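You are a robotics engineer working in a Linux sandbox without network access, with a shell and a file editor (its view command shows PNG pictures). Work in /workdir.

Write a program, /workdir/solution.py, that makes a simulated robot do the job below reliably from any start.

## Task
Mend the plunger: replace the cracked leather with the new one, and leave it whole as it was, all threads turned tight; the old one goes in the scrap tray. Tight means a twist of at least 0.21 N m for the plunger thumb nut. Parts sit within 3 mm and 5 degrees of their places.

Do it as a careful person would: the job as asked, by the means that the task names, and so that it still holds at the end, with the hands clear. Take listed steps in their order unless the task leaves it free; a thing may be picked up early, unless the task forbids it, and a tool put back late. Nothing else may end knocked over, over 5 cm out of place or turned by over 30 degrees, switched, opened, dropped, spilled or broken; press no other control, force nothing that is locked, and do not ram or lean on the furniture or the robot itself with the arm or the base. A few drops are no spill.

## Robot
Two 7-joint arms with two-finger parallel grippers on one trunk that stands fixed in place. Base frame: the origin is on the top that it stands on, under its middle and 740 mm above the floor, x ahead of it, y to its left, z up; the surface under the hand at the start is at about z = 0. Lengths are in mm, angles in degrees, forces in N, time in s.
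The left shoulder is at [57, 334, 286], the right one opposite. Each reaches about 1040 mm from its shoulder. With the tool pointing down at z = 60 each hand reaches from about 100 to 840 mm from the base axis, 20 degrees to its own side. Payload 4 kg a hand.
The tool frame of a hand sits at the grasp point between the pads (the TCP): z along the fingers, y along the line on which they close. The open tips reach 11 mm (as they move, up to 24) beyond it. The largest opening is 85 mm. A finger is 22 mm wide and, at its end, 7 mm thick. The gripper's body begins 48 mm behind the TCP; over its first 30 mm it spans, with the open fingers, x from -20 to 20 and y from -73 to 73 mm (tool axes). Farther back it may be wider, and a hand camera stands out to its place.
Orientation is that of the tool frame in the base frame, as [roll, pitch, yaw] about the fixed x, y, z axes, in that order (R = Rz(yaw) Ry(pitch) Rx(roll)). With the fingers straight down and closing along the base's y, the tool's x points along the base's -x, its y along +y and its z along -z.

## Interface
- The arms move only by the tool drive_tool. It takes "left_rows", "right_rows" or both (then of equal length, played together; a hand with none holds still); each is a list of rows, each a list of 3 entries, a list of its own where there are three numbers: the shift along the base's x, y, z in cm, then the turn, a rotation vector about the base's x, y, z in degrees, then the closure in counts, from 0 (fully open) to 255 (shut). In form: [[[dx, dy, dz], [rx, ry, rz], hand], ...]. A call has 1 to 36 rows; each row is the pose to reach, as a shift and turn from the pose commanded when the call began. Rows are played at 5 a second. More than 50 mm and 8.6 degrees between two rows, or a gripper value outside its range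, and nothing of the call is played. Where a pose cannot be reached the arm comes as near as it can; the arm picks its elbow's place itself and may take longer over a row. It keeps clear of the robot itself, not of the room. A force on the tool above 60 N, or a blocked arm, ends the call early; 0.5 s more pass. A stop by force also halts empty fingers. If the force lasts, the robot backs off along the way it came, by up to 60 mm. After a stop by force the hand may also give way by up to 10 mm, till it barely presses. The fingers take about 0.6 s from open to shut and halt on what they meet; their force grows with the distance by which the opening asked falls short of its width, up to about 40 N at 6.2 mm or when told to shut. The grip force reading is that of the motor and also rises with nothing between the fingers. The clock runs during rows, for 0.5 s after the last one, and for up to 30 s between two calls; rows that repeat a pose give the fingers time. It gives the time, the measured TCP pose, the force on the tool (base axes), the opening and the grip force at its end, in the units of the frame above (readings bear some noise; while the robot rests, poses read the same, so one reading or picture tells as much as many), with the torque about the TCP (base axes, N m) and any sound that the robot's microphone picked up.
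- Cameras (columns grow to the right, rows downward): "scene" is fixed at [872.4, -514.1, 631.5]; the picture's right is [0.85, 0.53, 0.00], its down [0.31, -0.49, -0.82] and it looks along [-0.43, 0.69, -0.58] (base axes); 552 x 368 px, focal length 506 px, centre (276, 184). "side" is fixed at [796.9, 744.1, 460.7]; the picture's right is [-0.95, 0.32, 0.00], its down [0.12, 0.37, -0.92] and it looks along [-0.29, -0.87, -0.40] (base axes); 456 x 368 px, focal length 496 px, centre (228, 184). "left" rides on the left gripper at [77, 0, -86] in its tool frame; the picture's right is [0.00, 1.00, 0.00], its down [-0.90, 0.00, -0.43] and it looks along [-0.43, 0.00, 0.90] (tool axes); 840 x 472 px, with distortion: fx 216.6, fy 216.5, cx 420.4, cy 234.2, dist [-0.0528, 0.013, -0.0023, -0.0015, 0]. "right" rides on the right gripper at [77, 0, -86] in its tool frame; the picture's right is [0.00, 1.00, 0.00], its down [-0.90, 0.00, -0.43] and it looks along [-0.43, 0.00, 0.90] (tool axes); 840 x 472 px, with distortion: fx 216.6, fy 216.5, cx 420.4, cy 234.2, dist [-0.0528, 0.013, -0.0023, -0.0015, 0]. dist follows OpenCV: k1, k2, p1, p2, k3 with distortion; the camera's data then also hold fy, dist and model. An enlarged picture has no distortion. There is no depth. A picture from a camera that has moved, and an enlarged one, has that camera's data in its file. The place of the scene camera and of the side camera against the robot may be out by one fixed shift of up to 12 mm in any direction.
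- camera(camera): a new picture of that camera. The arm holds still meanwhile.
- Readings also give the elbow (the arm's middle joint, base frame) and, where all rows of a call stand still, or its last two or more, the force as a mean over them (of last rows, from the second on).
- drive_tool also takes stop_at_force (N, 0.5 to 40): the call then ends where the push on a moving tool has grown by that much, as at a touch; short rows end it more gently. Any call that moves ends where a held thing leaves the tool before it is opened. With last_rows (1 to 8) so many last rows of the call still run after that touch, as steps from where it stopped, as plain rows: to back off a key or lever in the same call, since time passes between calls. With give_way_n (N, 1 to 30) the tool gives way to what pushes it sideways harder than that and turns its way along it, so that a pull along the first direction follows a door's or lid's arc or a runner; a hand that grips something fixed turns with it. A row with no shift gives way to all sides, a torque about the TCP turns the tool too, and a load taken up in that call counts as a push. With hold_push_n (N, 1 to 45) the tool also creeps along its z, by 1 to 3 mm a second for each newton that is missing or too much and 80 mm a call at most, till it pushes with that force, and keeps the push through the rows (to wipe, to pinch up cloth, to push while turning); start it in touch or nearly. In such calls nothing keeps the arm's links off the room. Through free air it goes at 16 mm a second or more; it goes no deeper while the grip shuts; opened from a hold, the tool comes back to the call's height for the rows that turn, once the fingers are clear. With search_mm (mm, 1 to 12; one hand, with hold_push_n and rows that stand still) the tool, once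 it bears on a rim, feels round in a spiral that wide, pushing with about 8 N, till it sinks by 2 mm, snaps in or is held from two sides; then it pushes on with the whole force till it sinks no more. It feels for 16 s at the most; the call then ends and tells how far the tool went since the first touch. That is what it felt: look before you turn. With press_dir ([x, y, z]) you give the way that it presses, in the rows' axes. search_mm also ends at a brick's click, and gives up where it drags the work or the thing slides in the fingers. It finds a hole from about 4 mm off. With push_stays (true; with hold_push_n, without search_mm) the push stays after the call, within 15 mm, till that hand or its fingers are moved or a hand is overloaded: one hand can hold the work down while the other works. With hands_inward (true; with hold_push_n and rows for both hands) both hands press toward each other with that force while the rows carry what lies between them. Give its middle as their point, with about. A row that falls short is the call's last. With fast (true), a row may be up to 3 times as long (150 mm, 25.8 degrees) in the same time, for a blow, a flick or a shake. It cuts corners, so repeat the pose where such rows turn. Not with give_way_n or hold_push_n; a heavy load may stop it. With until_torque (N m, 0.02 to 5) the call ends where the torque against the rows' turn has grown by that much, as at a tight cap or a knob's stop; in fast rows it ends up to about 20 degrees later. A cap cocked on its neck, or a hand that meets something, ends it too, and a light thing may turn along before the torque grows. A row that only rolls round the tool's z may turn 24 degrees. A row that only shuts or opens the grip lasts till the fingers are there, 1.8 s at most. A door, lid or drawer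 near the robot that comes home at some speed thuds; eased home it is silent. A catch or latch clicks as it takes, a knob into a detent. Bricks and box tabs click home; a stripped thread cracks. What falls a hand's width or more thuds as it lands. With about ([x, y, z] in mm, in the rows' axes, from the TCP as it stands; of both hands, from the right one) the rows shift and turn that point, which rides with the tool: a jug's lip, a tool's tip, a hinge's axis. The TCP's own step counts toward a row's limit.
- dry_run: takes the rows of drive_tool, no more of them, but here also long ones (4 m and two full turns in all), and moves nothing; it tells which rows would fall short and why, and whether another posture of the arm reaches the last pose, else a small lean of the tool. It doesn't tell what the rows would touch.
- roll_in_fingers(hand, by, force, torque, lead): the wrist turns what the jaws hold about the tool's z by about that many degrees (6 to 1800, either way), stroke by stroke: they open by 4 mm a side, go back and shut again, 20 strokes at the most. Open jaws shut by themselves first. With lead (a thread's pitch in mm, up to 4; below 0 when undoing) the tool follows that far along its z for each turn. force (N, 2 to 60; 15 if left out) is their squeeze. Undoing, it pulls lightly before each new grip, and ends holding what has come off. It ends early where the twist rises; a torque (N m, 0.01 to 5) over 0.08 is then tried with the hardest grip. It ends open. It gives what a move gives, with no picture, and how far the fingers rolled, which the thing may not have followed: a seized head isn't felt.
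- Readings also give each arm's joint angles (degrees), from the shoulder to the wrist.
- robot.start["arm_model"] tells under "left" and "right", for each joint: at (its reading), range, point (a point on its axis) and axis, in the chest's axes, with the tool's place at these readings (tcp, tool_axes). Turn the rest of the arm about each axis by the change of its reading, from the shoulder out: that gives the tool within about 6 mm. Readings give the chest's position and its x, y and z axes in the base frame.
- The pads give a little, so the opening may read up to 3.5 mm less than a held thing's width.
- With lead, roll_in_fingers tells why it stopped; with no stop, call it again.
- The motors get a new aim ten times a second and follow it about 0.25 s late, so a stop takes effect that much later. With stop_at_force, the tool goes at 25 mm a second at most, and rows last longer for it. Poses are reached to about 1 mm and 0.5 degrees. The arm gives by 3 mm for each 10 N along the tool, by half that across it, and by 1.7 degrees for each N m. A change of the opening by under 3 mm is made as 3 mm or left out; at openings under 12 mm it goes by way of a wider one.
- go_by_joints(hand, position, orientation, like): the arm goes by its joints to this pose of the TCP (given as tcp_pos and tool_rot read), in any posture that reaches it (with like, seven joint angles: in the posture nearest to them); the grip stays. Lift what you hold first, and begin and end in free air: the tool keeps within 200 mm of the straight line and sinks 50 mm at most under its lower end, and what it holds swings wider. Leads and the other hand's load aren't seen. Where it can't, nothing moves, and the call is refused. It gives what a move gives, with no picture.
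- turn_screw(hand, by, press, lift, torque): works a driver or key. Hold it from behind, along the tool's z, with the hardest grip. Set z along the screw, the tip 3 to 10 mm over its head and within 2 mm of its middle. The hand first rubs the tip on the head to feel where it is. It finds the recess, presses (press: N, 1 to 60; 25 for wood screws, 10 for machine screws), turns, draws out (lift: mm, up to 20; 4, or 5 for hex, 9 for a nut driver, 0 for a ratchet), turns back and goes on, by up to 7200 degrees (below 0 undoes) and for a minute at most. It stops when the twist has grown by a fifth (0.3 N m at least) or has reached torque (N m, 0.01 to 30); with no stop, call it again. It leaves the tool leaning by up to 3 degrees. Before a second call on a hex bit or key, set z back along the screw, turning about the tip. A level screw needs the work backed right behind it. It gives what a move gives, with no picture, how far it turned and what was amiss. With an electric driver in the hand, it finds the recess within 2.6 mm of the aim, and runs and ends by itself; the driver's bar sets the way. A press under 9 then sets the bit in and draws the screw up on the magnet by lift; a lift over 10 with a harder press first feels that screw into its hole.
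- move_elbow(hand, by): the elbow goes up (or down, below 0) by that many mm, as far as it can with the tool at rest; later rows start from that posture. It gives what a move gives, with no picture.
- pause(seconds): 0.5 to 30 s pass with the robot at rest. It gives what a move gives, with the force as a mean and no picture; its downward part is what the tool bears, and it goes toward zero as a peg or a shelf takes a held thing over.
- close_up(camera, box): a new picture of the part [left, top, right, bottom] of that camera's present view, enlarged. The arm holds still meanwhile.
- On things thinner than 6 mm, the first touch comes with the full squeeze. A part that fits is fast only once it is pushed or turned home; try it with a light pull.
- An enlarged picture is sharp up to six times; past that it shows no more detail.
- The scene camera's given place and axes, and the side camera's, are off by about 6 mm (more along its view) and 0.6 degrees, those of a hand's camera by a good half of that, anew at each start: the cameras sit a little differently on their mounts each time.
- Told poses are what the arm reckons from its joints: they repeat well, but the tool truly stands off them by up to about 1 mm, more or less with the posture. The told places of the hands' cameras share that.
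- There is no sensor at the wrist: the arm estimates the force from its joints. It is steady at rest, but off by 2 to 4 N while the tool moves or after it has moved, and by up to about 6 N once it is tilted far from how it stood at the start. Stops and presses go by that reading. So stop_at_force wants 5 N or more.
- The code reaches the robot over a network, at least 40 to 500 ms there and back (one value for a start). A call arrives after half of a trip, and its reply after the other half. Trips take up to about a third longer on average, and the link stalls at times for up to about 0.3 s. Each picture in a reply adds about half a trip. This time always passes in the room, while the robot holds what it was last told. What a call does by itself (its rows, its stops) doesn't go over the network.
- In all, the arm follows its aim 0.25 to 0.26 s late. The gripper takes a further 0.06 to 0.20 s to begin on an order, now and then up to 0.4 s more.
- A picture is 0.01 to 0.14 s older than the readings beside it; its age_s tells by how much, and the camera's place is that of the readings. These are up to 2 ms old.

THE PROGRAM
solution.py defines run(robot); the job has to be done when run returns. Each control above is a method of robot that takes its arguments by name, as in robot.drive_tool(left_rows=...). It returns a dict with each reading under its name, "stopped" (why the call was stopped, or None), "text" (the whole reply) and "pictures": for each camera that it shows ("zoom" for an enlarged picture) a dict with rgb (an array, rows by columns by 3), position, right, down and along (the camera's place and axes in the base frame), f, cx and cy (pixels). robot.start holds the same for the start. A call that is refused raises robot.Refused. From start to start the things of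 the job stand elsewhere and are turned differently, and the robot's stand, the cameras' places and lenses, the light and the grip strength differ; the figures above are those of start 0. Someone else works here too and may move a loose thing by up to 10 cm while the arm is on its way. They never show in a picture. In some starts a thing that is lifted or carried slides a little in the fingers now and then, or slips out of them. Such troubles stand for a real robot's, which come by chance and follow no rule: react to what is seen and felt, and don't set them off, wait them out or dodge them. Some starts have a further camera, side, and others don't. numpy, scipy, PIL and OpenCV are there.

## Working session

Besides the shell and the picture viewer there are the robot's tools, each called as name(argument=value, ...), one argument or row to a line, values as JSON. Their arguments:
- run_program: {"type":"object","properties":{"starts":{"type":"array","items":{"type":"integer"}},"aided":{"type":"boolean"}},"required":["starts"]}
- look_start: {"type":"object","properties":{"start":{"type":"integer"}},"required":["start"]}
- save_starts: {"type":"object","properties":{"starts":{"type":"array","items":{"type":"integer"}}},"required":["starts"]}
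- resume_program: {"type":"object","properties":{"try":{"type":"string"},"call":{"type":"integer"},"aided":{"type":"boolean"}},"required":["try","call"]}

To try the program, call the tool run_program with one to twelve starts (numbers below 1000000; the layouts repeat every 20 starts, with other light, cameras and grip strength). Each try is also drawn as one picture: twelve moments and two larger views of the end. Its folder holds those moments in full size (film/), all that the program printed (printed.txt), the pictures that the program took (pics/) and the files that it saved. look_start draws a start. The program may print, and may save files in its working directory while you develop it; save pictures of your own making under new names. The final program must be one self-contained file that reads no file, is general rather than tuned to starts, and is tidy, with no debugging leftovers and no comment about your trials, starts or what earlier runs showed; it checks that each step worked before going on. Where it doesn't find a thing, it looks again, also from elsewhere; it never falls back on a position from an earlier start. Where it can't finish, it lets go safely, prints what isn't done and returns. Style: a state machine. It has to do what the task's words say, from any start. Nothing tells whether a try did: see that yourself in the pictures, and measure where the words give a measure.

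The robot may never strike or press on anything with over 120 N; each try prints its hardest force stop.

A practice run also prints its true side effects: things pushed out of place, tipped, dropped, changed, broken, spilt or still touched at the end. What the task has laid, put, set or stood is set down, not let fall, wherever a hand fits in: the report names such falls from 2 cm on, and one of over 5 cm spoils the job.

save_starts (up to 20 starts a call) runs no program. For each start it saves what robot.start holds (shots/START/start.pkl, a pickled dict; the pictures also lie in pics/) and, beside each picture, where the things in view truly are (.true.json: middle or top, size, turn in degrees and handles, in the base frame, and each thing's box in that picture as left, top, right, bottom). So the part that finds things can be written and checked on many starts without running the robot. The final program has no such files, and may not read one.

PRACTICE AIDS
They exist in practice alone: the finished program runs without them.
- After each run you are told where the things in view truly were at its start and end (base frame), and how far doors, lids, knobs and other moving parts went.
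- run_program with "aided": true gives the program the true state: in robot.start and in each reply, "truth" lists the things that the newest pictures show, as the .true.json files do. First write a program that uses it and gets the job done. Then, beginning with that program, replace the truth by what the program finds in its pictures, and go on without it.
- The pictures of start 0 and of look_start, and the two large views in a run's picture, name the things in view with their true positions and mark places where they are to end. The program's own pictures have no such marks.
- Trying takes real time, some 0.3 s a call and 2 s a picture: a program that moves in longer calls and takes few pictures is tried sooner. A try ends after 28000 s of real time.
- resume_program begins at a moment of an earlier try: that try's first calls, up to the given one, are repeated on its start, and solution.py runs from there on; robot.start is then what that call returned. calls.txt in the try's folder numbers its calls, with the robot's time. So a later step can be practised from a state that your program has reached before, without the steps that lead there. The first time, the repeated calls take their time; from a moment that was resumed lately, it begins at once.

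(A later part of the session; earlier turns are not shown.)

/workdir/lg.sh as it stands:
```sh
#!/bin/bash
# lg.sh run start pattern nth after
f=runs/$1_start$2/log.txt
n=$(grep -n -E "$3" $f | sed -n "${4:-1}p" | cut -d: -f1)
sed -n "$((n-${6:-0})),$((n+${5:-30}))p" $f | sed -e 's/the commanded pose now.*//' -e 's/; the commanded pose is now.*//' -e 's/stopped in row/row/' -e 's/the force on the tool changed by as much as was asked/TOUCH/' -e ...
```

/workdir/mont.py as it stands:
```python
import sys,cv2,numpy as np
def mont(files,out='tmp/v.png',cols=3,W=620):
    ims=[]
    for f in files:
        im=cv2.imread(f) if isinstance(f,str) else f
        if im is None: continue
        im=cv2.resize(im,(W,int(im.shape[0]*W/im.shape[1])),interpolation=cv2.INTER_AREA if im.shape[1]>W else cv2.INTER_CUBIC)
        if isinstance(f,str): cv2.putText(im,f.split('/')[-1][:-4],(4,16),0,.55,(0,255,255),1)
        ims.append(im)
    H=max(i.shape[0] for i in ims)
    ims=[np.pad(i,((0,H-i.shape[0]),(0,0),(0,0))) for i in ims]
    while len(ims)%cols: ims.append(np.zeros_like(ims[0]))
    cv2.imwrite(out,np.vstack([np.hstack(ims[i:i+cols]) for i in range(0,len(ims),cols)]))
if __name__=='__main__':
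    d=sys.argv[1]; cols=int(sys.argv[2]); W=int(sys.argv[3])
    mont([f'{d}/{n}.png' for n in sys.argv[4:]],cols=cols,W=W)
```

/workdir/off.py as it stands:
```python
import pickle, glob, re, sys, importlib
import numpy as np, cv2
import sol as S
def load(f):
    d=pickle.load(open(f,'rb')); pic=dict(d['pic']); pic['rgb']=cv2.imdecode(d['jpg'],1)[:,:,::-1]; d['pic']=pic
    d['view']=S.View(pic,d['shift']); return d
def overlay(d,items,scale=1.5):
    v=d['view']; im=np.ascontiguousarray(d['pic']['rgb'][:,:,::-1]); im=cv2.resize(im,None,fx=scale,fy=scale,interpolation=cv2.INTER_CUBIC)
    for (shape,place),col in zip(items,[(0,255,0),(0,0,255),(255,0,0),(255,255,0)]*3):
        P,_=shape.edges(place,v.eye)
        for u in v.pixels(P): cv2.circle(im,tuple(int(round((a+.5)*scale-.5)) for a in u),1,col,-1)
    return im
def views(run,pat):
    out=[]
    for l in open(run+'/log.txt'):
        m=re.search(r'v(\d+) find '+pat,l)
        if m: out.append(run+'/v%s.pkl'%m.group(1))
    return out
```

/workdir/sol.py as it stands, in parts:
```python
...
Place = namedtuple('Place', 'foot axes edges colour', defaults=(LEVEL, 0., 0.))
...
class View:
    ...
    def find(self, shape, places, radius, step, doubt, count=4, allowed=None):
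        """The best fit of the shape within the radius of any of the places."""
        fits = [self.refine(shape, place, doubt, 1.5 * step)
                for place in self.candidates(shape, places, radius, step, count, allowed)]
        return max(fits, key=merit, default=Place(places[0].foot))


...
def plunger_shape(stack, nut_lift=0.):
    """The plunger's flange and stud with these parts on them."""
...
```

```bash
cd /workdir; W=230 ./lg.sh 020 91 "STATE fit" 1 110 12; cat runs/020_start91/printed.txt | head -20; ls runs/020_start91 | head -30
```

```text
 460.6     #124 driv l [480.4,-138.4,88] [180,-0,-40] F [-1.8,0.4,-1.3] Tz 0.13 o 73.1 g 0.0 j [44,55,-9,59,8,65,-12]  
 460.6   v125 find new leather [475.9,-144.6,9.3] axis [0,-0,1] e0.90 c1.00 err [-1.1,0.4,-0.3] 0
 460.6   v125 loose new leather [475.9,-144.6,9.2] tilt 0 e0.90 c1.00 err [-1.1,0.4,-0.4] 0
 463.5     #126 driv l [475.5,-144.4,89.2] [180,0,-50] F [0,0.1,0.8] Tz 0.0 o 73.1 g 0.1 j [43,55,-11,58,10,66,-4]  
 463.5   v127 find new leather [475.8,-144.4,9.2] axis [0,-0,1] e0.91 c1.00 err [-1.2,0.6,-0.4] 0
 463.5   v127 loose new leather [475.8,-144.4,9.2] tilt 0 e0.91 c1.00 err [-1.2,0.6,-0.4] 0
 466.3     #128 driv l [475.8,-144.5,64] [180,0,-50] F [-0.9,2,-0.1] Tz 0.15 o 73.1 g 0.1 j [43,57,-11,59,10,63,-4]  
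 469.2     #129 driv l [475.6,-144.4,34.2] [-180,-0,-50] F [-1.5,2.6,-0.8] Tz 0.12 o 73.1 g 0.0 j [44,59,-10,61,10,59,-5]  
 471.7     #130 driv l [475.8,-144.7,34.8] [-180,-0,-50] F [-2.3,2.6,2.5] Tz 0.17 o 47.9 g 15.7 j [44,59,-10,61,10,59,-5]  
 471.7   v131 hold new leather standing [2.1,0.8,25.9] lean -0.0 moved [2.1,0.8,1] e0.82 err [0.4,0.8,0.7] 0
 474.2     #132 driv l [475.5,-144,49] [-180,-0,-50] F [-2.3,1,-2.8] Tz 0.12 o 47.9 g 14.7 j [43,58,-11,61,10,61,-5]  
 474.2   v133 hold new leather lifted [2,0.7,26] lean -0.0 moved [-0.1,-0,0.1] e0.82 err [0.9,0.4,-0.4] 0
 474.2 STATE fit call 133 [] new leather
 477.4     #134 driv l [475.8,-144.2,137.6] [-180,-0,-50] F [0.6,2.7,-1.4] Tz 0.25 o 47.9 g 15.2 j [43,52,-11,56,9,71,-4]  
 480.6     #135 driv l [510.6,95.4,137.1] [-180,-0,-30] F [-1.8,0.7,-0.8] Tz 0.02 o 47.9 g 15.1 j [22,36,-7,88,5,55,-2]  
 480.6   v136 hold new leather lifted [1.9,0.7,26] lean -0.0 moved [-0.1,-0,0.1] e0.80 err [0.6,1,0.5] 0
 480.6   see True [555.8,68.6,58] ['0:0.96/1.00']
 484.5     #138 driv l [554.7,70.3,128.6] [-180,-0,-30] F [-2.2,1.1,-0.5] Tz 0.1 o 47.9 g 15.2 j [23,43,-7,77,6,60,-2]  
 484.5   v139 hold new leather lifted [1.9,0.7,26] lean -0.0 moved [-0.1,-0,0.1] e0.81 err [0.7,1.1,0] 0
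 489.9     #140 driv l [555.3,70.1,87.1] [180,0,-30] F [-4.2,1.1,-1.2] Tz 0.12 o 47.9 g 15.0 j [23,46,-7,79,6,54,-1] row 18 (left hand): TOUCH; 
 492.2     #141 driv l [555.4,69,83.2] [180,-0,-30] F [-1.7,0.2,6.1] Tz -0.01 o 51.4 g 23.0 j [23,46,-7,79,6,54,-2]  
 494.4     #142 driv l [555.3,69,83.1] [180,-0,-30] F [-0.1,0.5,-0.6] Tz -0.04 o 62.3 g 0.0 j [23,46,-7,79,6,54,-2]  
 494.4   v143 find new leather [555.9,69.2,58.1] axis [0,-0,1] e0.80 c0.99 err [-0,1.1,-0.5] 0
 497.1     #144 driv l [554.2,69.5,133.2] [180,-0,-30] F [-1.5,-0.5,-0.8] Tz 0.01 o 62.3 g 0.1 j [23,42,-7,76,5,60,-1]  
 498.7     #145 driv l [555.4,69.7,137.3] [180,0,-28] F [-2.4,0.7,-0.5] Tz 0.24 o 62.3 g 0.1 j [23,42,-7,75,5,62,-3]  
 498.7   stack ['new leather'] [555.8,69,58] ['1:0.79/1.00','0:0.57/0.96'] shift [-2.2,-2.3,0.4]
 498.7 STATE fetch call 146 ['new leather'] None
 501.9     #147 driv l [485.3,-47.9,134] [-180,0,-40] F [-1.7,1.9,-1.6] Tz 0.34 o 47.2 g 0.0 j [36,44,-9,73,7,62,-7]  
 503.3     #148 driv l [485.7,-47.3,101.3] [-180,0,-40] F [-1.6,0.8,-0.8] Tz 0.08 o 47.2 g 0.1 j [36,46,-9,75,8,58,-7]  
 503.3   v149 find spreader [483.9,-46.2,8.6] axis [0,-0,1] e0.91 c1.00 err [-1.1,0.7,-0.4] 0
 503.3   v149 loose spreader [484,-46.3,8.8] tilt 0 e0.91 c1.00 err [-1,0.7,-0.2] 0
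 506.1     #150 driv l [484.2,-46.2,101.6] [-180,-0,-40] F [-2.3,0.3,0.4] Tz 0.12 o 47.2 g 0.0 j [36,46,-9,76,8,57,-7]  
 506.1   v151 find spreader [484,-46.5,8.6] axis [0,-0,1] e0.90 c1.00 err [-1,0.4,-0.4] 0
 506.1   v151 loose spreader [484.1,-46.6,8.7] tilt 0 e0.90 c1.00 err [-0.9,0.4,-0.3] 0
 509.1     #152 driv l [484.4,-46.2,76.6] [-180,-0,-40] F [-1,1.6,-1.4] Tz 0.01 o 47.2 g 0.0 j [36,48,-9,77,8,54,-7]  
 511.9     #153 driv l [484.1,-46.3,46.3] [-180,-0,-40] F [-1.6,0.5,0.1] Tz 0.23 o 47.2 g 0.0 j [36,50,-8,78,8,50,-7]  
 513.9     #154 driv l [484.1,-46.4,46.6] [-180,-0,-40] F [-1.8,0.5,0] Tz 0.19 o 23.4 g 32.7 j [36,50,-8,78,8,50,-7]  
 513.9   v155 hold spreader standing [1.8,0.8,38] lean 0.0 moved [1.8,0.8,-0.2] e0.69 err [0.8,0.9,0.4] 0
 516.4     #156 driv l [484,-46.7,62.5] [-180,-0,-40] F [-2.3,-1.1,-3.2] Tz 0.09 o 23.4 g 33.2 j [36,49,-9,78,8,52,-7]  
 516.4   v157 hold spreader lifted [1.8,0.8,38] lean 0.0 moved [-0,0,0] e0.77 err [0.9,1.1,-0.5] 0
 516.4 STATE fit call 157 ['new leather'] spreader
 519.6     #158 driv l [483.6,-47.1,149] [-180,-0,-40] F [-1.1,0,-1.9] Tz 0.06 o 23.4 g 33.1 j [36,43,-9,73,7,64,-6]  
 522.0     #159 driv l [511.6,96.2,149.2] [180,0,-30] F [-1.1,-0.3,-0.4] Tz 0.08 o 23.4 g 32.7 j [22,36,-7,86,5,57,-1]  
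 522.0   v160 hold spreader lifted [1.8,0.8,38] lean 0.0 moved [-0,0,-0] e0.77 err [0.8,0.1,-0.2] 0
 522.0   see True [555.7,69.5,58] ['1:0.75/1.00']
 525.7     #162 driv l [554.9,70.5,140.6] [-180,0,-30] F [-1.7,1,-2.9] Tz 0.05 o 23.4 g 32.9 j [23,42,-7,75,5,62,-1]  
 527.1     #163 driv l [554.9,70.7,140.9] [-180,0,-30] F [-1.7,1,-2.9] Tz 0.05 o 23.4 g 32.9 j [23,42,-7,75,5,62,-1]  
 528.6     #164 driv l [554.9,70.7,140.9] [-180,0,-30] F [-1.7,1,-2.9] Tz 0.05 o 23.4 g 33.1 j [23,42,-7,75,5,62,-1]  
 528.6   v165 hold spreader lifted [1.7,0.8,38.1] lean 0.0 moved [-0.1,0,0.1] e0.76 err [1.2,0.1,0.3] 0
 531.3     #166 driv l [554.4,71.1,135.5] [-180,0,-30] F [-2.2,1.1,1.7] Tz 0.1 o 23.4 g 32.4 j [23,42,-7,76,5,61,-1] row 5 (left hand): TOUCH; 
 533.2     #167 driv l [554.4,71.4,135.3] [-180,-0,-30] F [-1.6,1,1.2] Tz 0.01 o 23.4 g 33.0 j [23,42,-7,76,5,60,-1] row 5 (left hand): TOUCH; 
 533.2   SETBACK fit the spreader stopped 36 mm above its seat {'new leather': ([556,68,67],0),'iron spreader': ([555,71,111],0),'plunger thumb nut': ([451,29,16],0),'cracked leather': ([487,218,22],0),'scrap tray': ([487,216,23],
 533.2 STATE park call 167 ['new leather'] spreader
 534.7     #168 driv l [554.5,71.6,149.1] [-180,-0,-30] F [-0.3,1.6,-1.5] Tz 0.11 o 23.4 g 32.9 j [23,41,-7,75,5,62,-1]  
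 537.1     #169 driv l [484.4,-46.3,148.7] [180,0,-40] F [-1,-0.6,0.8] Tz 0.25 o 23.4 g 32.9 j [36,43,-9,73,7,64,-6]  
 539.0     #170 driv l [484.9,-45.9,82.2] [180,0,-40] F [-2.3,1.1,-3.2] Tz 0.09 o 23.4 g 32.7 j [36,47,-9,77,7,55,-7]  
 539.0   v171 hold spreader lifted [1.7,0.8,37.9] lean 0.0 moved [-0.1,0,-0.1] e0.79 err [0.2,0.8,0.7] 0
 542.1     #172 driv l [485.5,-46.6,54.6] [-180,0,-40] F [-1.7,-0.8,-1.3] Tz 0.1 o 23.4 g 32.2 j [37,50,-8,78,8,52,-7]  
 544.6     #173 driv l [485.3,-46.2,46.5] [-180,0,-40] F [-2.5,0.5,-2.5] Tz -0.03 o 23.4 g 33.2 j [37,50,-8,78,8,51,-7] row 8 (left hand): TOUCH; 
 546.4     #174 driv l [485.3,-46.3,46.4] [-180,0,-40] F [-2.3,0.2,-2.5] Tz -0.03 o 38.1 g 0.1 j [37,50,-8,78,8,51,-7]  
 548.2     #175 driv l [485.6,-46.6,81.3] [-180,-0,-40] F [-2,0.3,-1.2] Tz -0.12 o 38.1 g 0.0 j [36,47,-8,77,8,55,-7]  
 548.2 STATE fetch call 175 ['new leather'] None
 549.6     #176 driv l [485.5,-47.8,102.4] [180,0,-40] F [-0.6,0.1,-0.7] Tz 0.05 o 47.9 g 0.1 j [36,46,-9,75,7,58,-6]  
 549.6   v177 find spreader [485.3,-46.4,8.6] axis [0,-0,1] e0.91 c1.00 err [-0.6,0.6,-0.4] 0
 549.6   v177 loose spreader [485.4,-46.4,8.7] tilt 0 e0.91 c1.00 err [-0.6,0.6,-0.3] 0
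 552.4     #178 driv l [485.6,-46.4,102.2] [180,0,-40] F [-0.6,-0.6,-1.2] Tz 0.14 o 47.9 g 0.1 j [36,46,-9,76,7,58,-6]  
 552.4   v179 find spreader [485,-46.3,8.6] axis [0,-0,1] e0.91 c1.00 err [-1,0.7,-0.4] 0
 552.4   v179 loose spreader [485.1,-46.3,8.8] tilt 0 e0.91 c1.00 err [-0.9,0.7,-0.2] 0
 555.4     #180 driv l [484.7,-46.3,76.5] [-180,-0,-40] F [-1.3,1.6,-0.2] Tz 0.07 o 47.9 g 0.2 j [36,48,-8,77,8,54,-7]  
 556.8     #181 driv l [484.8,-46.3,76.7] [-180,-0,-40] F [-1.3,1.6,-0.2] Tz 0.08 o 47.9 g 0.1 j [36,48,-8,77,8,54,-7]  
 558.3     #182 driv l [484.8,-46.3,76.7] [-180,-0,-40] F [-1.3,1.6,-0.2] Tz 0.07 o 47.9 g 0.0 j [36,48,-8,77,8,54,-7]  
 561.1     #183 driv l [485.1,-46.4,47.5] [180,0,-40] F [-1.8,0.4,-0.7] Tz 0.29 o 47.9 g 0.1 j [36,50,-8,78,8,51,-7]  
 563.1     #184 driv l [485.3,-46.5,47.1] [180,-0,-40] F [-1.4,0.3,-1.1] Tz 0.16 o 23.4 g 32.9 j [36,50,-8,78,8,51,-7]  
 563.1   v185 hold spreader standing [1.8,0.8,38.4] lean -0.0 moved [1.8,0.8,0.2] e0.70 err [0.9,0.9,0.3] 0
 565.5     #186 driv l [485.7,-46.6,62.2] [180,-0,-40] F [-1.2,1.2,-2.2] Tz 0.13 o 23.4 g 33.0 j [36,49,-8,78,8,53,-6]  
 565.5   v187 hold spreader lifted [1.7,0.8,38.4] lean -0.0 moved [-0,0,0] e0.77 err [1.3,0.7,0.2] 0
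 565.5 STATE fit call 187 ['new leather'] spreader
 568.6     #188 driv l [485.2,-46.3,150] [180,0,-40] F [-1.4,0.1,-3.8] Tz 0.16 o 23.4 g 32.7 j [36,43,-9,73,7,64,-6]  
 571.1     #189 driv l [511.1,96.2,149.6] [-180,0,-30] F [-1.2,1.7,-1.6] Tz -0.09 o 23.4 g 32.8 j [23,35,-7,87,5,57,-1]  
 571.1   v190 hold spreader lifted [1.7,0.8,38.4] lean -0.0 moved [-0,0,0] e0.80 err [0.8,0.9,-0.2] 0
 571.1   see True [555.8,69.2,58] ['1:0.77/1.00']
 574.8     #192 driv l [554.8,70.9,141.6] [180,0,-30] F [-2.4,1.5,-1.3] Tz -0.2 o 23.4 g 32.6 j [23,42,-6,75,5,62,-1]  
 574.8   v193 hold spreader lifted [1.6,0.8,38.5] lean -0.0 moved [-0.1,0,0.1] e0.77 err [0.1,0.6,-0.1] 0
 577.5     #194 driv l [555,70.7,136] [180,0,-30] F [-3.5,2.4,1] Tz 0.26 o 23.4 g 33.3 j [23,42,-6,75,5,61,-1] row 5 (left hand): TOUCH; 
 579.5     #195 driv l [555.8,70.5,135.7] [180,-0,-30] F [-3.5,0.5,1] Tz 0.15 o 23.4 g 32.9 j [23,42,-7,76,5,61,-1] row 5 (left hand): TOUCH; 
 579.5   SETBACK fit the spreader stopped 36 mm above its seat {'new leather': ([557,68,67],0),'iron spreader': ([556,70,111],1),'plunger thumb nut': ([451,29,16],0),'cracked leather': ([487,218,22],0),'scrap tray': ([487,216,23],
 579.5 STATE park call 195 ['new leather'] spreader
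 580.9     #196 driv l [554.5,71.1,149.2] [180,0,-30] F [-1.8,0.9,-2.2] Tz -0.01 o 23.4 g 33.1 j [23,41,-7,75,5,63,-1]  
 583.3     #197 driv l [484.6,-46.2,148.8] [-180,0,-40] F [-1.7,1.9,-2.7] Tz -0.05 o 23.4 g 32.7 j [36,43,-9,72,7,64,-6]  
 585.1     #198 driv l [484.7,-46.1,82.5] [-180,0,-40] F [-0.9,1.4,0.1] Tz 0.2 o 23.4 g 33.1 j [36,47,-8,77,7,55,-7]  
 585.1   v199 hold spreader lifted [1.3,0.8,38.5] lean -0.0 moved [-0.4,0,0.1] e0.76 err [0.5,0.2,1] 1
 588.3     #200 driv l [485,-46.6,55.6] [-180,0,-40] F [-0.1,2,-1.8] Tz 0.08 o 23.4 g 32.7 j [37,50,-8,78,8,52,-7]  
 590.9     #201 driv l [485.2,-46.8,46.7] [-180,0,-40] F [-0.5,1.5,-0.5] Tz 0.14 o 23.4 g 32.4 j [37,50,-8,78,8,51,-7] row 8 (left hand): TOUCH; 
 592.8     #202 driv l [485.2,-46.8,46.7] [-180,0,-40] F [-0.2,1.2,-0.4] Tz 0.14 o 37.4 g 0.1 j [37,50,-8,78,8,51,-7]  
 594.8     #203 driv l [485.1,-47.1,82.3] [-180,-0,-40] F [-1.2,1.1,-1.9] Tz 0.06 o 37.4 g 0.1 j [36,47,-8,77,7,55,-7]  
 594.8 STATE fetch call 203 ['new leather'] None
 596.2     #204 driv l [485.9,-47.6,102.2] [-180,0,-40] F [-0.5,0.7,-0.8] Tz 0.3 o 47.6 g 0.0 j [36,46,-8,75,7,58,-7]  
 596.2   v205 find spreader [484.8,-46.3,8.6] axis [0,-0,1] e0.92 c1.00 err [-1.2,0.7,-0.4] 0
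 596.2   v205 loose spreader [484.9,-46.4,8.8] tilt 0 e0.91 c1.00 err [-1.1,0.6,-0.2] 0
 598.9     #206 driv l [485.1,-47.1,102.1] [-180,0,-40] F [-0.1,1.2,-1.5] Tz 0.12 o 47.6 g 0.0 j [36,46,-8,76,7,58,-6]  
 598.9   v207 find spreader [484.8,-46.7,8.6] axis [0,-0,1] e0.91 c1.00 err [-1.2,0.3,-0.4] 0
 598.9   v207 loose spreader [484.9,-46.8,8.8] tilt 0 e0.90 c1.00 err [-1.1,0.2,-0.2] 0
 601.8     #208 driv l [485.2,-45.9,77.3] [-180,0,-40] F [-1.8,1.5,-1.6] Tz -0.04 o 47.6 g 0.0 j [36,48,-8,77,8,54,-6]  
 603.2     #209 driv l [484.5,-46.8,76.9] [180,0,-40] F [-1.6,3.1,-1.4] Tz 0.06 o 47.6 g 0.0 j [36,48,-8,77,7,54,-6]  
 606.0     #210 driv l [485,-46.3,46.6] [180,0,-40] F [-0.7,2.3,-0.8] Tz 0.25 o 47.6 g 0.1 j [36,50,-8,78,8,51,-7]  
 608.1     #211 driv l [485.2,-46.4,47] [180,0,-40] F [-0.6,2.2,-0.7] Tz 0.24 o 23.4 g 32.4 j [36,50,-8,78,8,51,-7]  
 608.1   v212 hold spreader standing [2.1,0.8,38.4] lean -0.0 moved [2.1,0.8,0.2] e0.70 err [1.1,1,0.4] 0
 610.5     #213 driv l [485.2,-46.5,62.2] [180,0,-40] F [-1.7,0.1,-2.2] Tz -0.01 o 23.4 g 33.5 j [36,49,-8,78,7,53,-7]  
 610.5   v214 hold spreader lifted [2.1,0.8,38.4] lean -0.0 moved [-0,-0,0] e0.77 err [1.1,1,0.2] 0
 610.5 STATE fit call 214 ['new leather'] spreader
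 613.7     #215 driv l [485.1,-46.3,149.1] [180,0,-40] F [-0.8,2.9,-1.4] Tz 0.05 o 23.4 g 33.2 j [36,43,-9,73,6,64,-6]  
 616.1     #216 driv l [510.7,95.9,150.2] [-180,-0,-30] F [0.1,0.9,-2.4] Tz -0.08 o 23.4 g 32.6 j [23,35,-6,87,5,57,-1]  
 616.1   v217 hold spreader lifted [2.1,0.8,38.4] lean -0.0 moved [-0,0,0] e0.77 err [0.6,0.4,0.2] 1
 616.1   see True [555.7,69.2,58] ['1:0.76/1.00']
 619.8     #219 driv l [554,70.2,141.4] [-180,-0,-30] F [0.2,1.2,-0.4] Tz 0.18 o 23.4 g 32.3 j [24,42,-6,76,5,61,-1]  
 619.8   v220 hold spreader lifted [2,0.8,38.6] lean -0.0 moved [-0.1,-0,0.2] e0.76 err [1.1,0.9,0.2] 1
 622.7     #221 driv l [554.5,69.8,136] [-180,-0,-30] F [-1.2,1.5,1.4] Tz 0.17 o 23.4 g 32.9 j [24,42,-6,76,5,61,-1] row 5 (left hand): TOUCH; 
 624.7     #222 driv l [554.3,70.3,134.8] [-180,-0,-30] F [-1.5,1.3,-1.6] Tz -0.1 o 22.4 g 33.0 j [24,42,-6,76,5,60,-2] row 5 (left hand): TOUCH; 
 624.7   SETBACK fit the spreader stopped 35 mm above its seat {'new leather': ([557,68,67],0),'iron spreader': ([555,70,111],3),'plunger thumb nut': ([451,29,16],0),'cracked leather': ([487,218,22],0),'scrap tray': ([487,216,23],
 624.7 STATE park call 222 ['new leather'] spreader
 626.2     #223 driv l [554.3,70.7,150.3] [-179,0,-30] F [-2.2,-0.6,-1.7] Tz 0.28 o 22.4 g 33.3 j [24,41,-6,75,5,63,-1]  
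 628.6     #224 driv l [484.7,-46.4,150.4] [180,0,-40] F [-1.3,-0.8,-1.6] Tz 0.19 o 22.4 g 32.6 j [36,43,-9,72,6,64,-6]  
 630.4     #225 driv l [485.1,-46.3,83.2] [180,0,-40] F [-3.2,-0.7,-0.7] Tz 0.3 o 22.4 g 32.8 j [36,47,-8,76,7,55,-6]  
Setback in "fit": the spreader stopped 36 mm above its seat
Setback in "fit": the spreader stopped 36 mm above its seat
Setback in "fit": the spreader stopped 35 mm above its seat
Setback in "fit": the spreader stopped 36 mm above its seat
Setback in "fit": the spreader stopped 36 mm above its seat
Setback in "fit": the spreader stopped 36 mm above its seat
Setback in "fit": the spreader stopped 36 mm above its seat
Setback in "fit": the spreader stopped 36 mm above its seat
Setback in "fit": the spreader stopped 36 mm above its seat
Setback in "fit": the spreader stopped 36 mm above its seat
Setback in "fit": the spreader stopped 36 mm above its seat
Setback in "fit": the spreader stopped 37 mm above its seat
Setback in "fit": the spreader stopped 36 mm above its seat
Setback in "fit": the spreader stopped 36 mm above its seat
Not done: the spreader is not fitted; the thumb nut is not fitted; the nut is not tight.
calls.txt
film
film.png
log.txt
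pics
printed.txt
s000.pkl
s008.pkl
s021.pkl
s060.pkl
s068.pkl
s089.pkl
s097.pkl
s106.pkl
s122.pkl
s133.pkl
s146.pkl
s157.pkl
s167.pkl
s175.pkl
s187.pkl
s195.pkl
s203.pkl
s214.pkl
s222.pkl
s230.pkl
s240.pkl
s249.pkl
s257.pkl
s267.pkl
```

```bash
cd /workdir; cat > a1.py <<'E'
import sys, pickle, glob, numpy as np
from scipy.spatial.transform import Rotation as R
np.set_printoptions(precision=2, suppress=True, linewidth=200)
for run in sorted(glob.glob('runs/020_start*')):
    out=[]
    for f in sorted(glob.glob(run+'/v*.pkl'))[:70]:
        d=pickle.load(open(f,'rb')); p=d['pic']; l=d['last']
        best=None
        for h in ('left','right'):
            pos=np.array(l[h+'_tcp_pos']); ax=R.from_euler('xyz',l[h+'_tool_rot'],degrees=True).as_matrix()
            cp=(np.array(p['position'])-pos)@ax
            if np.linalg.norm(cp-[77,0,-86])<20:
                ca=np.array([p[a] for a in ('right','down','along')])@ax
                out.append(np.r_[cp,ca[2]*100,ca[0]*100])
    out=np.array(out); print(run[-7:],len(out),out.mean(0),out.std(0))
E
python3 a1.py; python3 - <<'E'
import pickle,numpy as np
from scipy.spatial.transform import Rotation as R
np.set_printoptions(precision=2, suppress=True, linewidth=200)
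for s in range(0,20,2):
    st=pickle.load(open(f'/workdir/shots/{s}/start.pkl','rb'))
    for h in ('left','right'):
        p=st['pictures'][h]; pos=np.array(st[h+'_tcp_pos']); ax=R.from_euler('xyz',st[h+'_tool_rot'],degrees=True).as_matrix()
        print(s,h,(np.array(p['position'])-pos)@ax,(np.array([p[a] for a in ('right','down','along')])@ax).ravel()*100)
print({k:v for k,v in p.items() if k!='rgb'})
E
```

```text
start81 66 [ 76.17  -0.02 -85.99 -43.06   0.    90.26   0.02 100.     0.01] [0.43 0.43 0.26 0.06 0.05 0.03 0.05 0.   0.05]
start82 60 [ 77.41  -0.15 -85.62 -43.01   0.03  90.28  -0.06 100.    -0.06] [0.41 0.33 0.18 0.07 0.06 0.03 0.06 0.   0.07]
start83 66 [ 76.08  -0.17 -85.6  -42.94  -0.04  90.31  -0.02 100.     0.04] [0.48 0.34 0.24 0.07 0.06 0.03 0.05 0.   0.06]
start85 63 [ 77.47  -0.45 -85.39 -42.95   0.01  90.31  -0.14 100.    -0.07] [0.56 0.52 0.18 0.08 0.08 0.04 0.06 0.   0.08]
start87 66 [ 77.69  -0.17 -85.91 -43.04  -0.07  90.26  -0.18 100.    -0.01] [0.49 0.47 0.26 0.07 0.12 0.03 0.11 0.   0.09]
start88 66 [ 77.1    0.55 -85.48 -43.02  -0.06  90.27  -0.07 100.     0.04] [0.54 0.49 0.26 0.07 0.07 0.03 0.06 0.   0.07]
start91 66 [ 75.92  -0.06 -85.85 -43.05  -0.02  90.26   0.02 100.     0.03] [0.51 0.41 0.27 0.06 0.06 0.03 0.06 0.   0.06]
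start92 66 [ 77.42  -0.1  -85.58 -43.    -0.05  90.28   0.02 100.     0.06] [0.41 0.41 0.29 0.06 0.09 0.03 0.07 0.   0.08]
start93 56 [ 77.44   0.71 -85.9  -43.09   0.02  90.24  -0.04 100.    -0.04] [0.64 0.7  0.24 0.1  0.08 0.05 0.08 0.   0.07]
start94 66 [ 76.93   0.66 -85.56 -43.05   0.03  90.26  -0.1  100.    -0.07] [0.4  0.49 0.23 0.06 0.08 0.03 0.07 0.   0.08]
start96 66 [ 76.68  -0.58 -85.61 -43.02   0.    90.27   0.11 100.     0.05] [0.37 0.43 0.23 0.06 0.07 0.03 0.06 0.   0.07]
start98 66 [ 76.48   0.57 -85.97 -43.03  -0.04  90.27  -0.03 100.     0.03] [0.48 0.45 0.26 0.07 0.07 0.03 0.06 0.   0.06]
0 left [ 77.05  -1.1  -85.61] [  0.12 100.     0.01 -90.28   0.11 -43.01 -43.     0.04  90.28]
0 right [ 75.85   0.8  -85.03] [  0.17 100.    -0.08 -90.31   0.12 -42.95 -42.95   0.15  90.31]
2 left [ 77.2   1.3 -85.8] [ -0.1  100.    -0.04 -90.24  -0.11 -43.08 -43.08   0.    90.24]
2 right [ 76.8   -0.97 -85.3 ] [  0.01 100.     0.1  -90.25   0.04 -43.06 -43.06  -0.1   90.25]
4 left [ 79.2    0.16 -85.3 ] [  0.06 100.    -0.17 -90.29  -0.   -42.97 -42.97   0.17  90.29]
4 right [ 76.15   0.03 -85.47] [ -0.07 100.    -0.16 -90.25  -0.14 -43.07 -43.07   0.12  90.25]
6 left [ 76.5  -0.7 -85.9] [ -0.09 100.     0.11 -90.28  -0.03 -43.   -43.    -0.14  90.28]
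6 right [ 77.     1.39 -85.  ] [  0.03 100.     0.11 -90.27   0.08 -43.03 -43.03  -0.08  90.27]
8 left [ 77.3  -0.2 -85.8] [  0.09 100.    -0.07 -90.27   0.06 -43.03 -43.03   0.12  90.27]
8 right [ 75.95   0.23 -85.53] [  0.04 100.    -0.07 -90.29  -0.01 -42.98 -42.98   0.08  90.29]
10 left [ 77.55  -0.36 -85.84] [  0.02 100.     0.08 -90.21   0.04 -43.17 -43.17  -0.07  90.21]
10 right [ 75.75   0.15 -85.33] [  0.11 100.     0.07 -90.2    0.13 -43.18 -43.18  -0.03  90.2 ]
12 left [ 76.7   1.3 -85.9] [ -0.06 100.     0.09 -90.24  -0.01 -43.07 -43.07  -0.11  90.24]
12 right [ 77.2   -0.78 -85.8 ] [  0.   100.     0.04 -90.28   0.02 -43.01 -43.01  -0.04  90.28]
14 left [ 78.1   0.6 -85.9] [  0.06 100.    -0.02 -90.29   0.05 -42.98 -42.98   0.04  90.29]
14 right [ 76.1   -0.61 -85.4 ] [  0.02 100.    -0.04 -90.33   0.   -42.9  -42.9    0.05  90.33]
16 left [ 75.9    0.65 -85.8 ] [ -0.06 100.    -0.05 -90.26  -0.08 -43.03 -43.03   0.02  90.26]
16 right [ 77.85   0.1  -85.34] [ -0.02 100.     0.08 -90.32   0.01 -42.92 -42.92  -0.07  90.32]
18 left [ 77.2   1.3 -85.8] [ -0.05 100.    -0.02 -90.31  -0.05 -42.96 -42.96  -0.    90.31]
18 right [ 77.   -1.2 -85.6] [ -0.07 100.    -0.04 -90.29  -0.07 -43.   -43.     0.    90.29]
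{'position': array([ 358. , -150.4,  430.4]), 'right': array([0., 1., 0.]), 'down': array([ 0.9 , -0.  ,  0.43]), 'along': array([ 0.43,  0.  , -0.9 ]), 'f': 216.6, 'cx': 420.4, 'cy': 234.2, 'fy': 216.5, 'dist': array([-0.05,  0.01, -0.  , -0.  ,  0.  ]), 'model': 'radial', 'age_s': 0.12}
```

```bash
cd /workdir; cat > a2.py <<'E'
import sys, pickle, glob, numpy as np
from scipy.spatial.transform import Rotation as R
np.set_printoptions(precision=2, suppress=True, linewidth=200)
run=sys.argv[1]
for f in sorted(glob.glob(run+'/v*.pkl'))[:int(sys.argv[2])]:
    d=pickle.load(open(f,'rb')); p=d['pic']; l=d['last']
    for h in ('left','right'):
        pos=np.array(l[h+'_tcp_pos']); ax=R.from_euler('xyz',l[h+'_tool_rot'],degrees=True).as_matrix()
        cp=(np.array(p['position'])-pos)@ax
        if np.linalg.norm(cp-[77,0,-86])<20:
            print(f[-8:-4],d['state'],pos,l[h+'_tool_rot'],cp, p.get('age_s'), l['time_s'])
E
python3 a2.py runs/020_start91 70; ls runs/020_start91/pics | head; cat runs/020_start91/pics/000_left.json; head -5 runs/020_start91/calls.txt | cut -c1-300
```

```text
v011 gauge [562.4  65.7 138.8] [179.8, 0.1, -28.0] [ 75.89  -0.04 -85.53] 0.03 33.0
v014 gauge [556.6  65.2 138.8] [180.0, 0.2, 81.8] [ 77.14  -1.06 -85.57] 0.04 39.7
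v018 gauge [558.4  68.9 139.1] [-179.8, -0.1, -137.8] [ 77.03   1.11 -85.87] 0.037 50.3
v021 gauge [552.5  68.2 139.6] [179.8, 0.2, -28.4] [ 75.43  -0.29 -85.67] 0.021 56.9
v023 unscrew [555.8  67.8 139. ] [-179.7, 0.1, -27.9] [ 75.5   -0.34 -86.13] 0.046 59.3
v025 unscrew [555.8  67.9 139.1] [-179.7, 0.1, -27.9] [ 75.54  -0.25 -86.03] 0.037 63.3
v029 unscrew [556.   68.6 113.4] [179.9, -0.1, -28.0] [ 76.06  -0.23 -85.77] 0.029 69.6
v032 unscrew [556.7  67.6 117.9] [-179.3, 0.4, 152.4] [ 77.52   0.53 -86.26] 0.047 133.3
v037 unscrew [556.8  67.8 121.2] [-179.1, 0.0, 152.2] [ 78.     0.37 -86.02] 0.043 209.9
v040 unscrew [556.9  67.7 124.1] [-179.8, 0.6, 38.8] [ 76.63  -0.97 -85.8 ] 0.028 281.2
v044 unscrew [556.3  67.8 121.7] [179.9, 0.2, -98.1] [ 76.59   1.02 -86.07] 0.041 289.9
v051 unscrew [555.6  67.5 124.4] [-180.0, 0.0, 10.3] [ 75.87  -0.85 -86.1 ] 0.033 304.6
v054 unscrew [555.9  67.6 123.9] [179.9, 0.3, -97.9] [ 76.04   0.64 -85.9 ] 0.042 311.1
v060 unscrew [555.6  67.8 136.4] [179.9, -0.3, 47.0] [ 76.63  -1.15 -85.6 ] 0.021 324.9
v064 park [450.1  29.5  72.2] [-179.7, 0.1, -29.9] [ 75.52  -0.25 -85.93] 0.025 332.4
v071 pull_spreader [555.5  68.5 138.4] [179.8, 0.2, -28.4] [ 75.98   0.09 -86.17] 0.029 346.1
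v089 pull_spreader [556.5  71.5 147.2] [179.7, 19.9, 80.1] [ 77.23  -0.79 -86.03] 0.025 393.1
v093 park [488.2 -46.4  85.6] [-179.8, 20.0, 20.1] [ 76.35  -1.25 -85.46] 0.021 400.5
v100 lift_leather [556.1  68.6 139.1] [-179.9, 0.0, -28.2] [ 75.79   0.06 -86.1 ] 0.042 414.9
v106 lift_leather [555.3  68.6 131.4] [-179.9, -0.1, -30.0] [ 75.48   0.12 -85.17] 0.03 427.7
v109 scrap [440.  262.7 136.9] [-179.9, 0.1, -39.8] [ 76.21   0.27 -85.93] 0.026 433.1
v111 scrap [436.  260.  137.6] [-180.0, 0.1, -40.3] [ 75.56  -0.09 -85.83] 0.044 435.6
v114 scrap [485.1 219.1  73.8] [-180.0, 0.2, -40.3] [ 76.05  -0.11 -86.47] 0.024 440.2
v121 scrap [435.9 258.8 135.4] [-180.0, -0.3, -39.8] [ 75.85   0.05 -86.  ] 0.027 453.3
v122 scrap [435.9 258.8 135.4] [-180.0, -0.3, -39.8] [ 75.99   0.06 -85.9 ] 0.05 453.3
v125 fetch [ 480.4 -138.4   88. ] [180.0, -0.2, -40.3] [ 75.63   0.23 -86.14] 0.019 460.6
v127 fetch [ 475.5 -144.4   89.2] [180.0, 0.2, -50.0] [ 75.64  -0.11 -85.96] 0.049 463.5
v131 fetch [ 475.8 -144.7   34.8] [-179.9, -0.2, -50.0] [ 75.85   0.2  -86.14] 0.025 471.7
v133 fetch [ 475.5 -144.    49. ] [-179.9, -0.2, -50.0] [ 75.84   0.05 -86.04] 0.05 474.2
v136 fit [510.6  95.4 137.1] [-179.8, -0.1, -30.0] [ 75.84  -0.   -85.87] 0.036 480.6
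v137 fit [510.6  95.4 137.1] [-179.8, -0.1, -30.0] [ 75.84  -0.   -85.87] 0.04 480.6
v139 fit [554.7  70.3 128.6] [-179.8, -0.1, -30.0] [ 75.64  -0.35 -86.27] 0.037 484.5
v143 fit [555.3  69.   83.1] [179.6, -0.3, -29.9] [ 75.89  -0.21 -86.11] 0.045 494.4
v146 fit [555.4  69.7 137.3] [179.7, 0.2, -28.1] [ 75.87  -0.21 -85.77] 0.037 498.7
v149 fetch [485.7 -47.3 101.3] [-179.9, 0.3, -39.9] [ 75.36  -0.06 -86.6 ] 0.03 503.3
v151 fetch [484.2 -46.2 101.6] [-179.9, -0.3, -39.9] [ 75.84  -0.09 -85.9 ] 0.046 506.1
v155 fetch [484.1 -46.4  46.6] [-180.0, -0.2, -40.4] [ 75.69   0.18 -85.84] 0.03 513.9
v157 fetch [484.  -46.7  62.5] [-179.9, -0.2, -40.4] [ 75.85  -0.1  -85.54] 0.023 516.4
v160 fit [511.6  96.2 149.2] [179.7, 0.2, -30.0] [ 75.75  -0.04 -85.67] 0.029 522.0
v161 fit [511.6  96.2 149.2] [179.7, 0.2, -30.0] [ 75.75  -0.04 -85.67] 0.025 522.0
v165 fit [554.9  70.7 140.9] [-179.8, 0.2, -30.0] [ 75.55  -0.33 -85.96] 0.029 528.6
v171 park [484.9 -45.9  82.2] [179.7, 0.0, -39.9] [ 75.91   0.2  -86.1 ] 0.048 539.0
v177 fetch [485.5 -47.8 102.4] [179.7, 0.0, -39.9] [ 76.    -0.01 -85.5 ] 0.036 549.6
v179 fetch [485.6 -46.4 102.2] [179.7, 0.0, -39.9] [ 75.62   0.31 -85.8 ] 0.046 552.4
v185 fetch [485.3 -46.5  47.1] [179.9, -0.1, -40.3] [ 76.     0.07 -85.97] 0.02 563.1
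v187 fetch [485.7 -46.6  62.2] [179.9, -0.1, -40.3] [ 75.49   0.24 -85.57] 0.022 565.5
v190 fit [511.1  96.2 149.6] [-179.6, 0.0, -30.0] [ 76.02   0.08 -85.5 ] 0.052 571.1
v191 fit [511.1  96.2 149.6] [-179.6, 0.0, -30.0] [ 76.02   0.08 -85.5 ] 0.028 571.1
v193 fit [554.8  70.9 141.6] [180.0, 0.1, -30.1] [ 75.89  -0.62 -85.53] 0.045 574.8
v199 park [484.7 -46.1  82.5] [-179.9, 0.0, -39.8] [ 75.59   0.13 -85.9 ] 0.021 585.1
v205 fetch [485.9 -47.6 102.2] [-179.9, 0.0, -39.8] [ 75.4  -0.1 -86. ] 0.04 596.2
v207 fetch [485.1 -47.1 102.1] [-179.9, 0.0, -40.3] [ 75.55   0.03 -86.  ] 0.04 598.9
v212 fetch [485.2 -46.4  47. ] [179.7, 0.0, -40.0] [ 75.76   0.19 -85.9 ] 0.025 608.1
v214 fetch [485.2 -46.5  62.2] [179.7, 0.0, -40.0] [ 75.62   0.18 -85.9 ] 0.034 610.5
v217 fit [510.7  95.9 150.2] [-179.5, -0.2, -30.2] [ 75.81  -0.03 -85.34] 0.033 616.1
v218 fit [510.7  95.9 150.2] [-179.5, -0.2, -30.2] [ 75.81  -0.03 -85.24] 0.047 616.1
v220 fit [554.   70.2 141.4] [-179.5, -0.2, -30.2] [ 75.76  -0.12 -85.84] 0.02 619.8
v226 park [485.1 -46.3  83.2] [179.7, 0.1, -40.1] [ 75.8    0.29 -86.03] 0.02 630.4
v232 fetch [485.6 -47.3 102.3] [-179.9, 0.2, -40.1] [ 75.63  -0.03 -85.56] 0.042 641.2
v234 fetch [485.1 -46.9 102. ] [-179.9, -0.1, -39.8] [ 75.27  -0.13 -85.57] 0.032 643.9
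v238 fetch [484.7 -46.2  47.2] [179.7, -0.1, -39.8] [ 75.58   0.21 -85.77] 0.04 651.9
v240 fetch [485.2 -47.1  62.3] [179.6, -0.1, -39.8] [ 75.41  -0.15 -85.57] 0.045 654.4
v243 fit [510.4  95.6 149.4] [-179.1, 0.2, -30.2] [ 75.83   0.04 -85.78] 0.037 659.8
v244 fit [510.4  95.6 149.4] [-179.1, 0.2, -30.2] [ 75.83   0.04 -85.78] 0.05 659.8
v247 fit [554.5  70.7 141.1] [-179.7, 0.0, -30.2] [ 75.65  -0.28 -85.6 ] 0.032 665.0
v253 park [484.3 -45.8  82.7] [179.8, 0.2, -40.3] [ 75.86  -0.04 -86.27] 0.045 675.2
000_left.json
000_left.png
000_right.json
000_right.png
000_scene.json
000_scene.png
000_side.json
000_side.png
007_scene.json
007_scene.png
{"position": [369.4, 309.9, 375.0], "right": [-0.0004, 1.0, 0.0], "down": [0.902, 0.0003, 0.4317], "along": [0.4317, 0.0003, -0.902], "f": 216.6, "cx": 420.4, "cy": 234.2, "fy": 216.5, "dist": [-0.0528, 0.013, -0.0023, -0.0015, 0], "model": "radial", "age_s": 0.035}1 1.2 s drive_tool
2 9.5 s go_by_joints
3 11.3 s drive_tool
4 19.9 s go_by_joints
5 20.3 s camera
```

```bash
cd /workdir; cat > a3.py <<'E'
import sys, pickle, glob, numpy as np
from scipy.spatial.transform import Rotation as R
np.set_printoptions(precision=2, suppress=True, linewidth=200)
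D={}
for run in sorted(glob.glob('runs/020_start*')):
    rows=[]
    for f in sorted(glob.glob(run+'/v*.pkl'))[:110]:
        d=pickle.load(open(f,'rb')); p=d['pic']; l=d['last']
        for h in ('left','right'):
            pos=np.array(l[h+'_tcp_pos']); ax=R.from_euler('xyz',l[h+'_tool_rot'],degrees=True).as_matrix()
            cp=(np.array(p['position'])-pos)@ax
            if np.linalg.norm(cp-[77,0,-86])<20: rows.append((pos,ax,np.array(p['position']),np.array([p[a] for a in ('right','down','along')]),f,d['state'],l[h+'_joint angles']))
    D[run]=rows
    A=np.vstack([np.hstack([r[1],np.eye(3)]) for r in rows]); b=np.concatenate([r[2]-r[0] for r in rows])
    x=np.linalg.lstsq(A,b,rcond=None)[0]; res=(b-A@x).reshape(-1,3)
    print(run[-7:],len(rows),x,'res',res.std(0),np.abs(res).max(0))
pickle.dump(D,open('tmp/camrows.pkl','wb'))
E
python3 a3.py
```

```text
start81 93 [ 76.84   0.03 -86.13  -0.67   0.59  -0.15] res [0.17 0.17 0.18] [0.46 0.52 0.49]
start82 60 [ 76.79   0.06 -85.98   0.39   0.69  -0.37] res [0.18 0.19 0.17] [0.39 0.61 0.48]
start83 74 [ 76.83  -0.05 -85.34  -0.86  -0.37   0.25] res [0.17 0.22 0.24] [0.4  0.51 1.03]
start85 103 [ 76.79   0.01 -86.2    0.46   1.    -0.78] res [0.17 0.2  0.15] [0.5  0.5  0.45]
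start87 98 [ 76.9    0.02 -86.06   0.98  -0.24  -0.16] res [0.22 0.24 0.27] [0.79 0.97 0.7 ]
start88 71 [ 76.84   0.02 -86.26   0.81  -0.38  -0.79] res [0.21 0.19 0.25] [0.82 0.67 1.04]
start91 106 [ 76.77   0.01 -85.97  -0.83   0.66  -0.11] res [0.18 0.19 0.29] [0.61 0.5  0.9 ]
start92 106 [ 76.82   0.04 -86.04   0.61   0.53  -0.48] res [0.21 0.2  0.31] [0.65 0.61 0.87]
start93 93 [ 76.82   0.03 -85.3    0.43  -1.22   0.59] res [0.2  0.26 0.27] [0.51 0.7  1.11]
start94 67 [ 76.82  -0.07 -86.     0.38  -0.85  -0.45] res [0.17 0.22 0.23] [0.51 0.54 0.68]
start96 91 [ 76.82   0.01 -86.    -0.38   0.66  -0.36] res [0.2  0.23 0.24] [0.55 0.61 0.63]
start98 106 [ 76.9   -0.04 -85.89  -0.87  -0.33   0.06] res [0.18 0.25 0.24] [0.54 0.83 0.66]
```

```bash
cd /workdir; cat > a4.py <<'E'
from off import *
from mont import mont
ims=[]
for f,stack in (('runs/020_start91/v137.pkl',()),('runs/020_start91/v161.pkl',(S.NEW,)),('runs/020_start91/v146.pkl',(S.NEW,)),('runs/020_start91/v165.pkl',(S.NEW,))):
    d=load(f); v=d['view']
    fit=v.find(S.plunger_shape(stack),[S.Place(np.array([555.8,68.6,58]))],5,1.2,(5,5,.3,0,0,0),count=2)
    print(fit.foot,fit.edges)
    im=overlay(d,[(S.plunger_shape(stack),fit)] if '165' not in f else [],1.0); ims.append(im)
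mont(ims,'tmp/v.png',2,800)
E
python3 a4.py
```

```text
[555.76307496  68.61684584  57.48965119] 0.9573106471870629
[555.67349327  69.51945345  58.16269178] 0.7534739415645553
[555.80657418  69.04306511  58.17574943] 0.7924805701080967
[555.89437601  69.16555306  58.09456175] 0.3980632911575874
```

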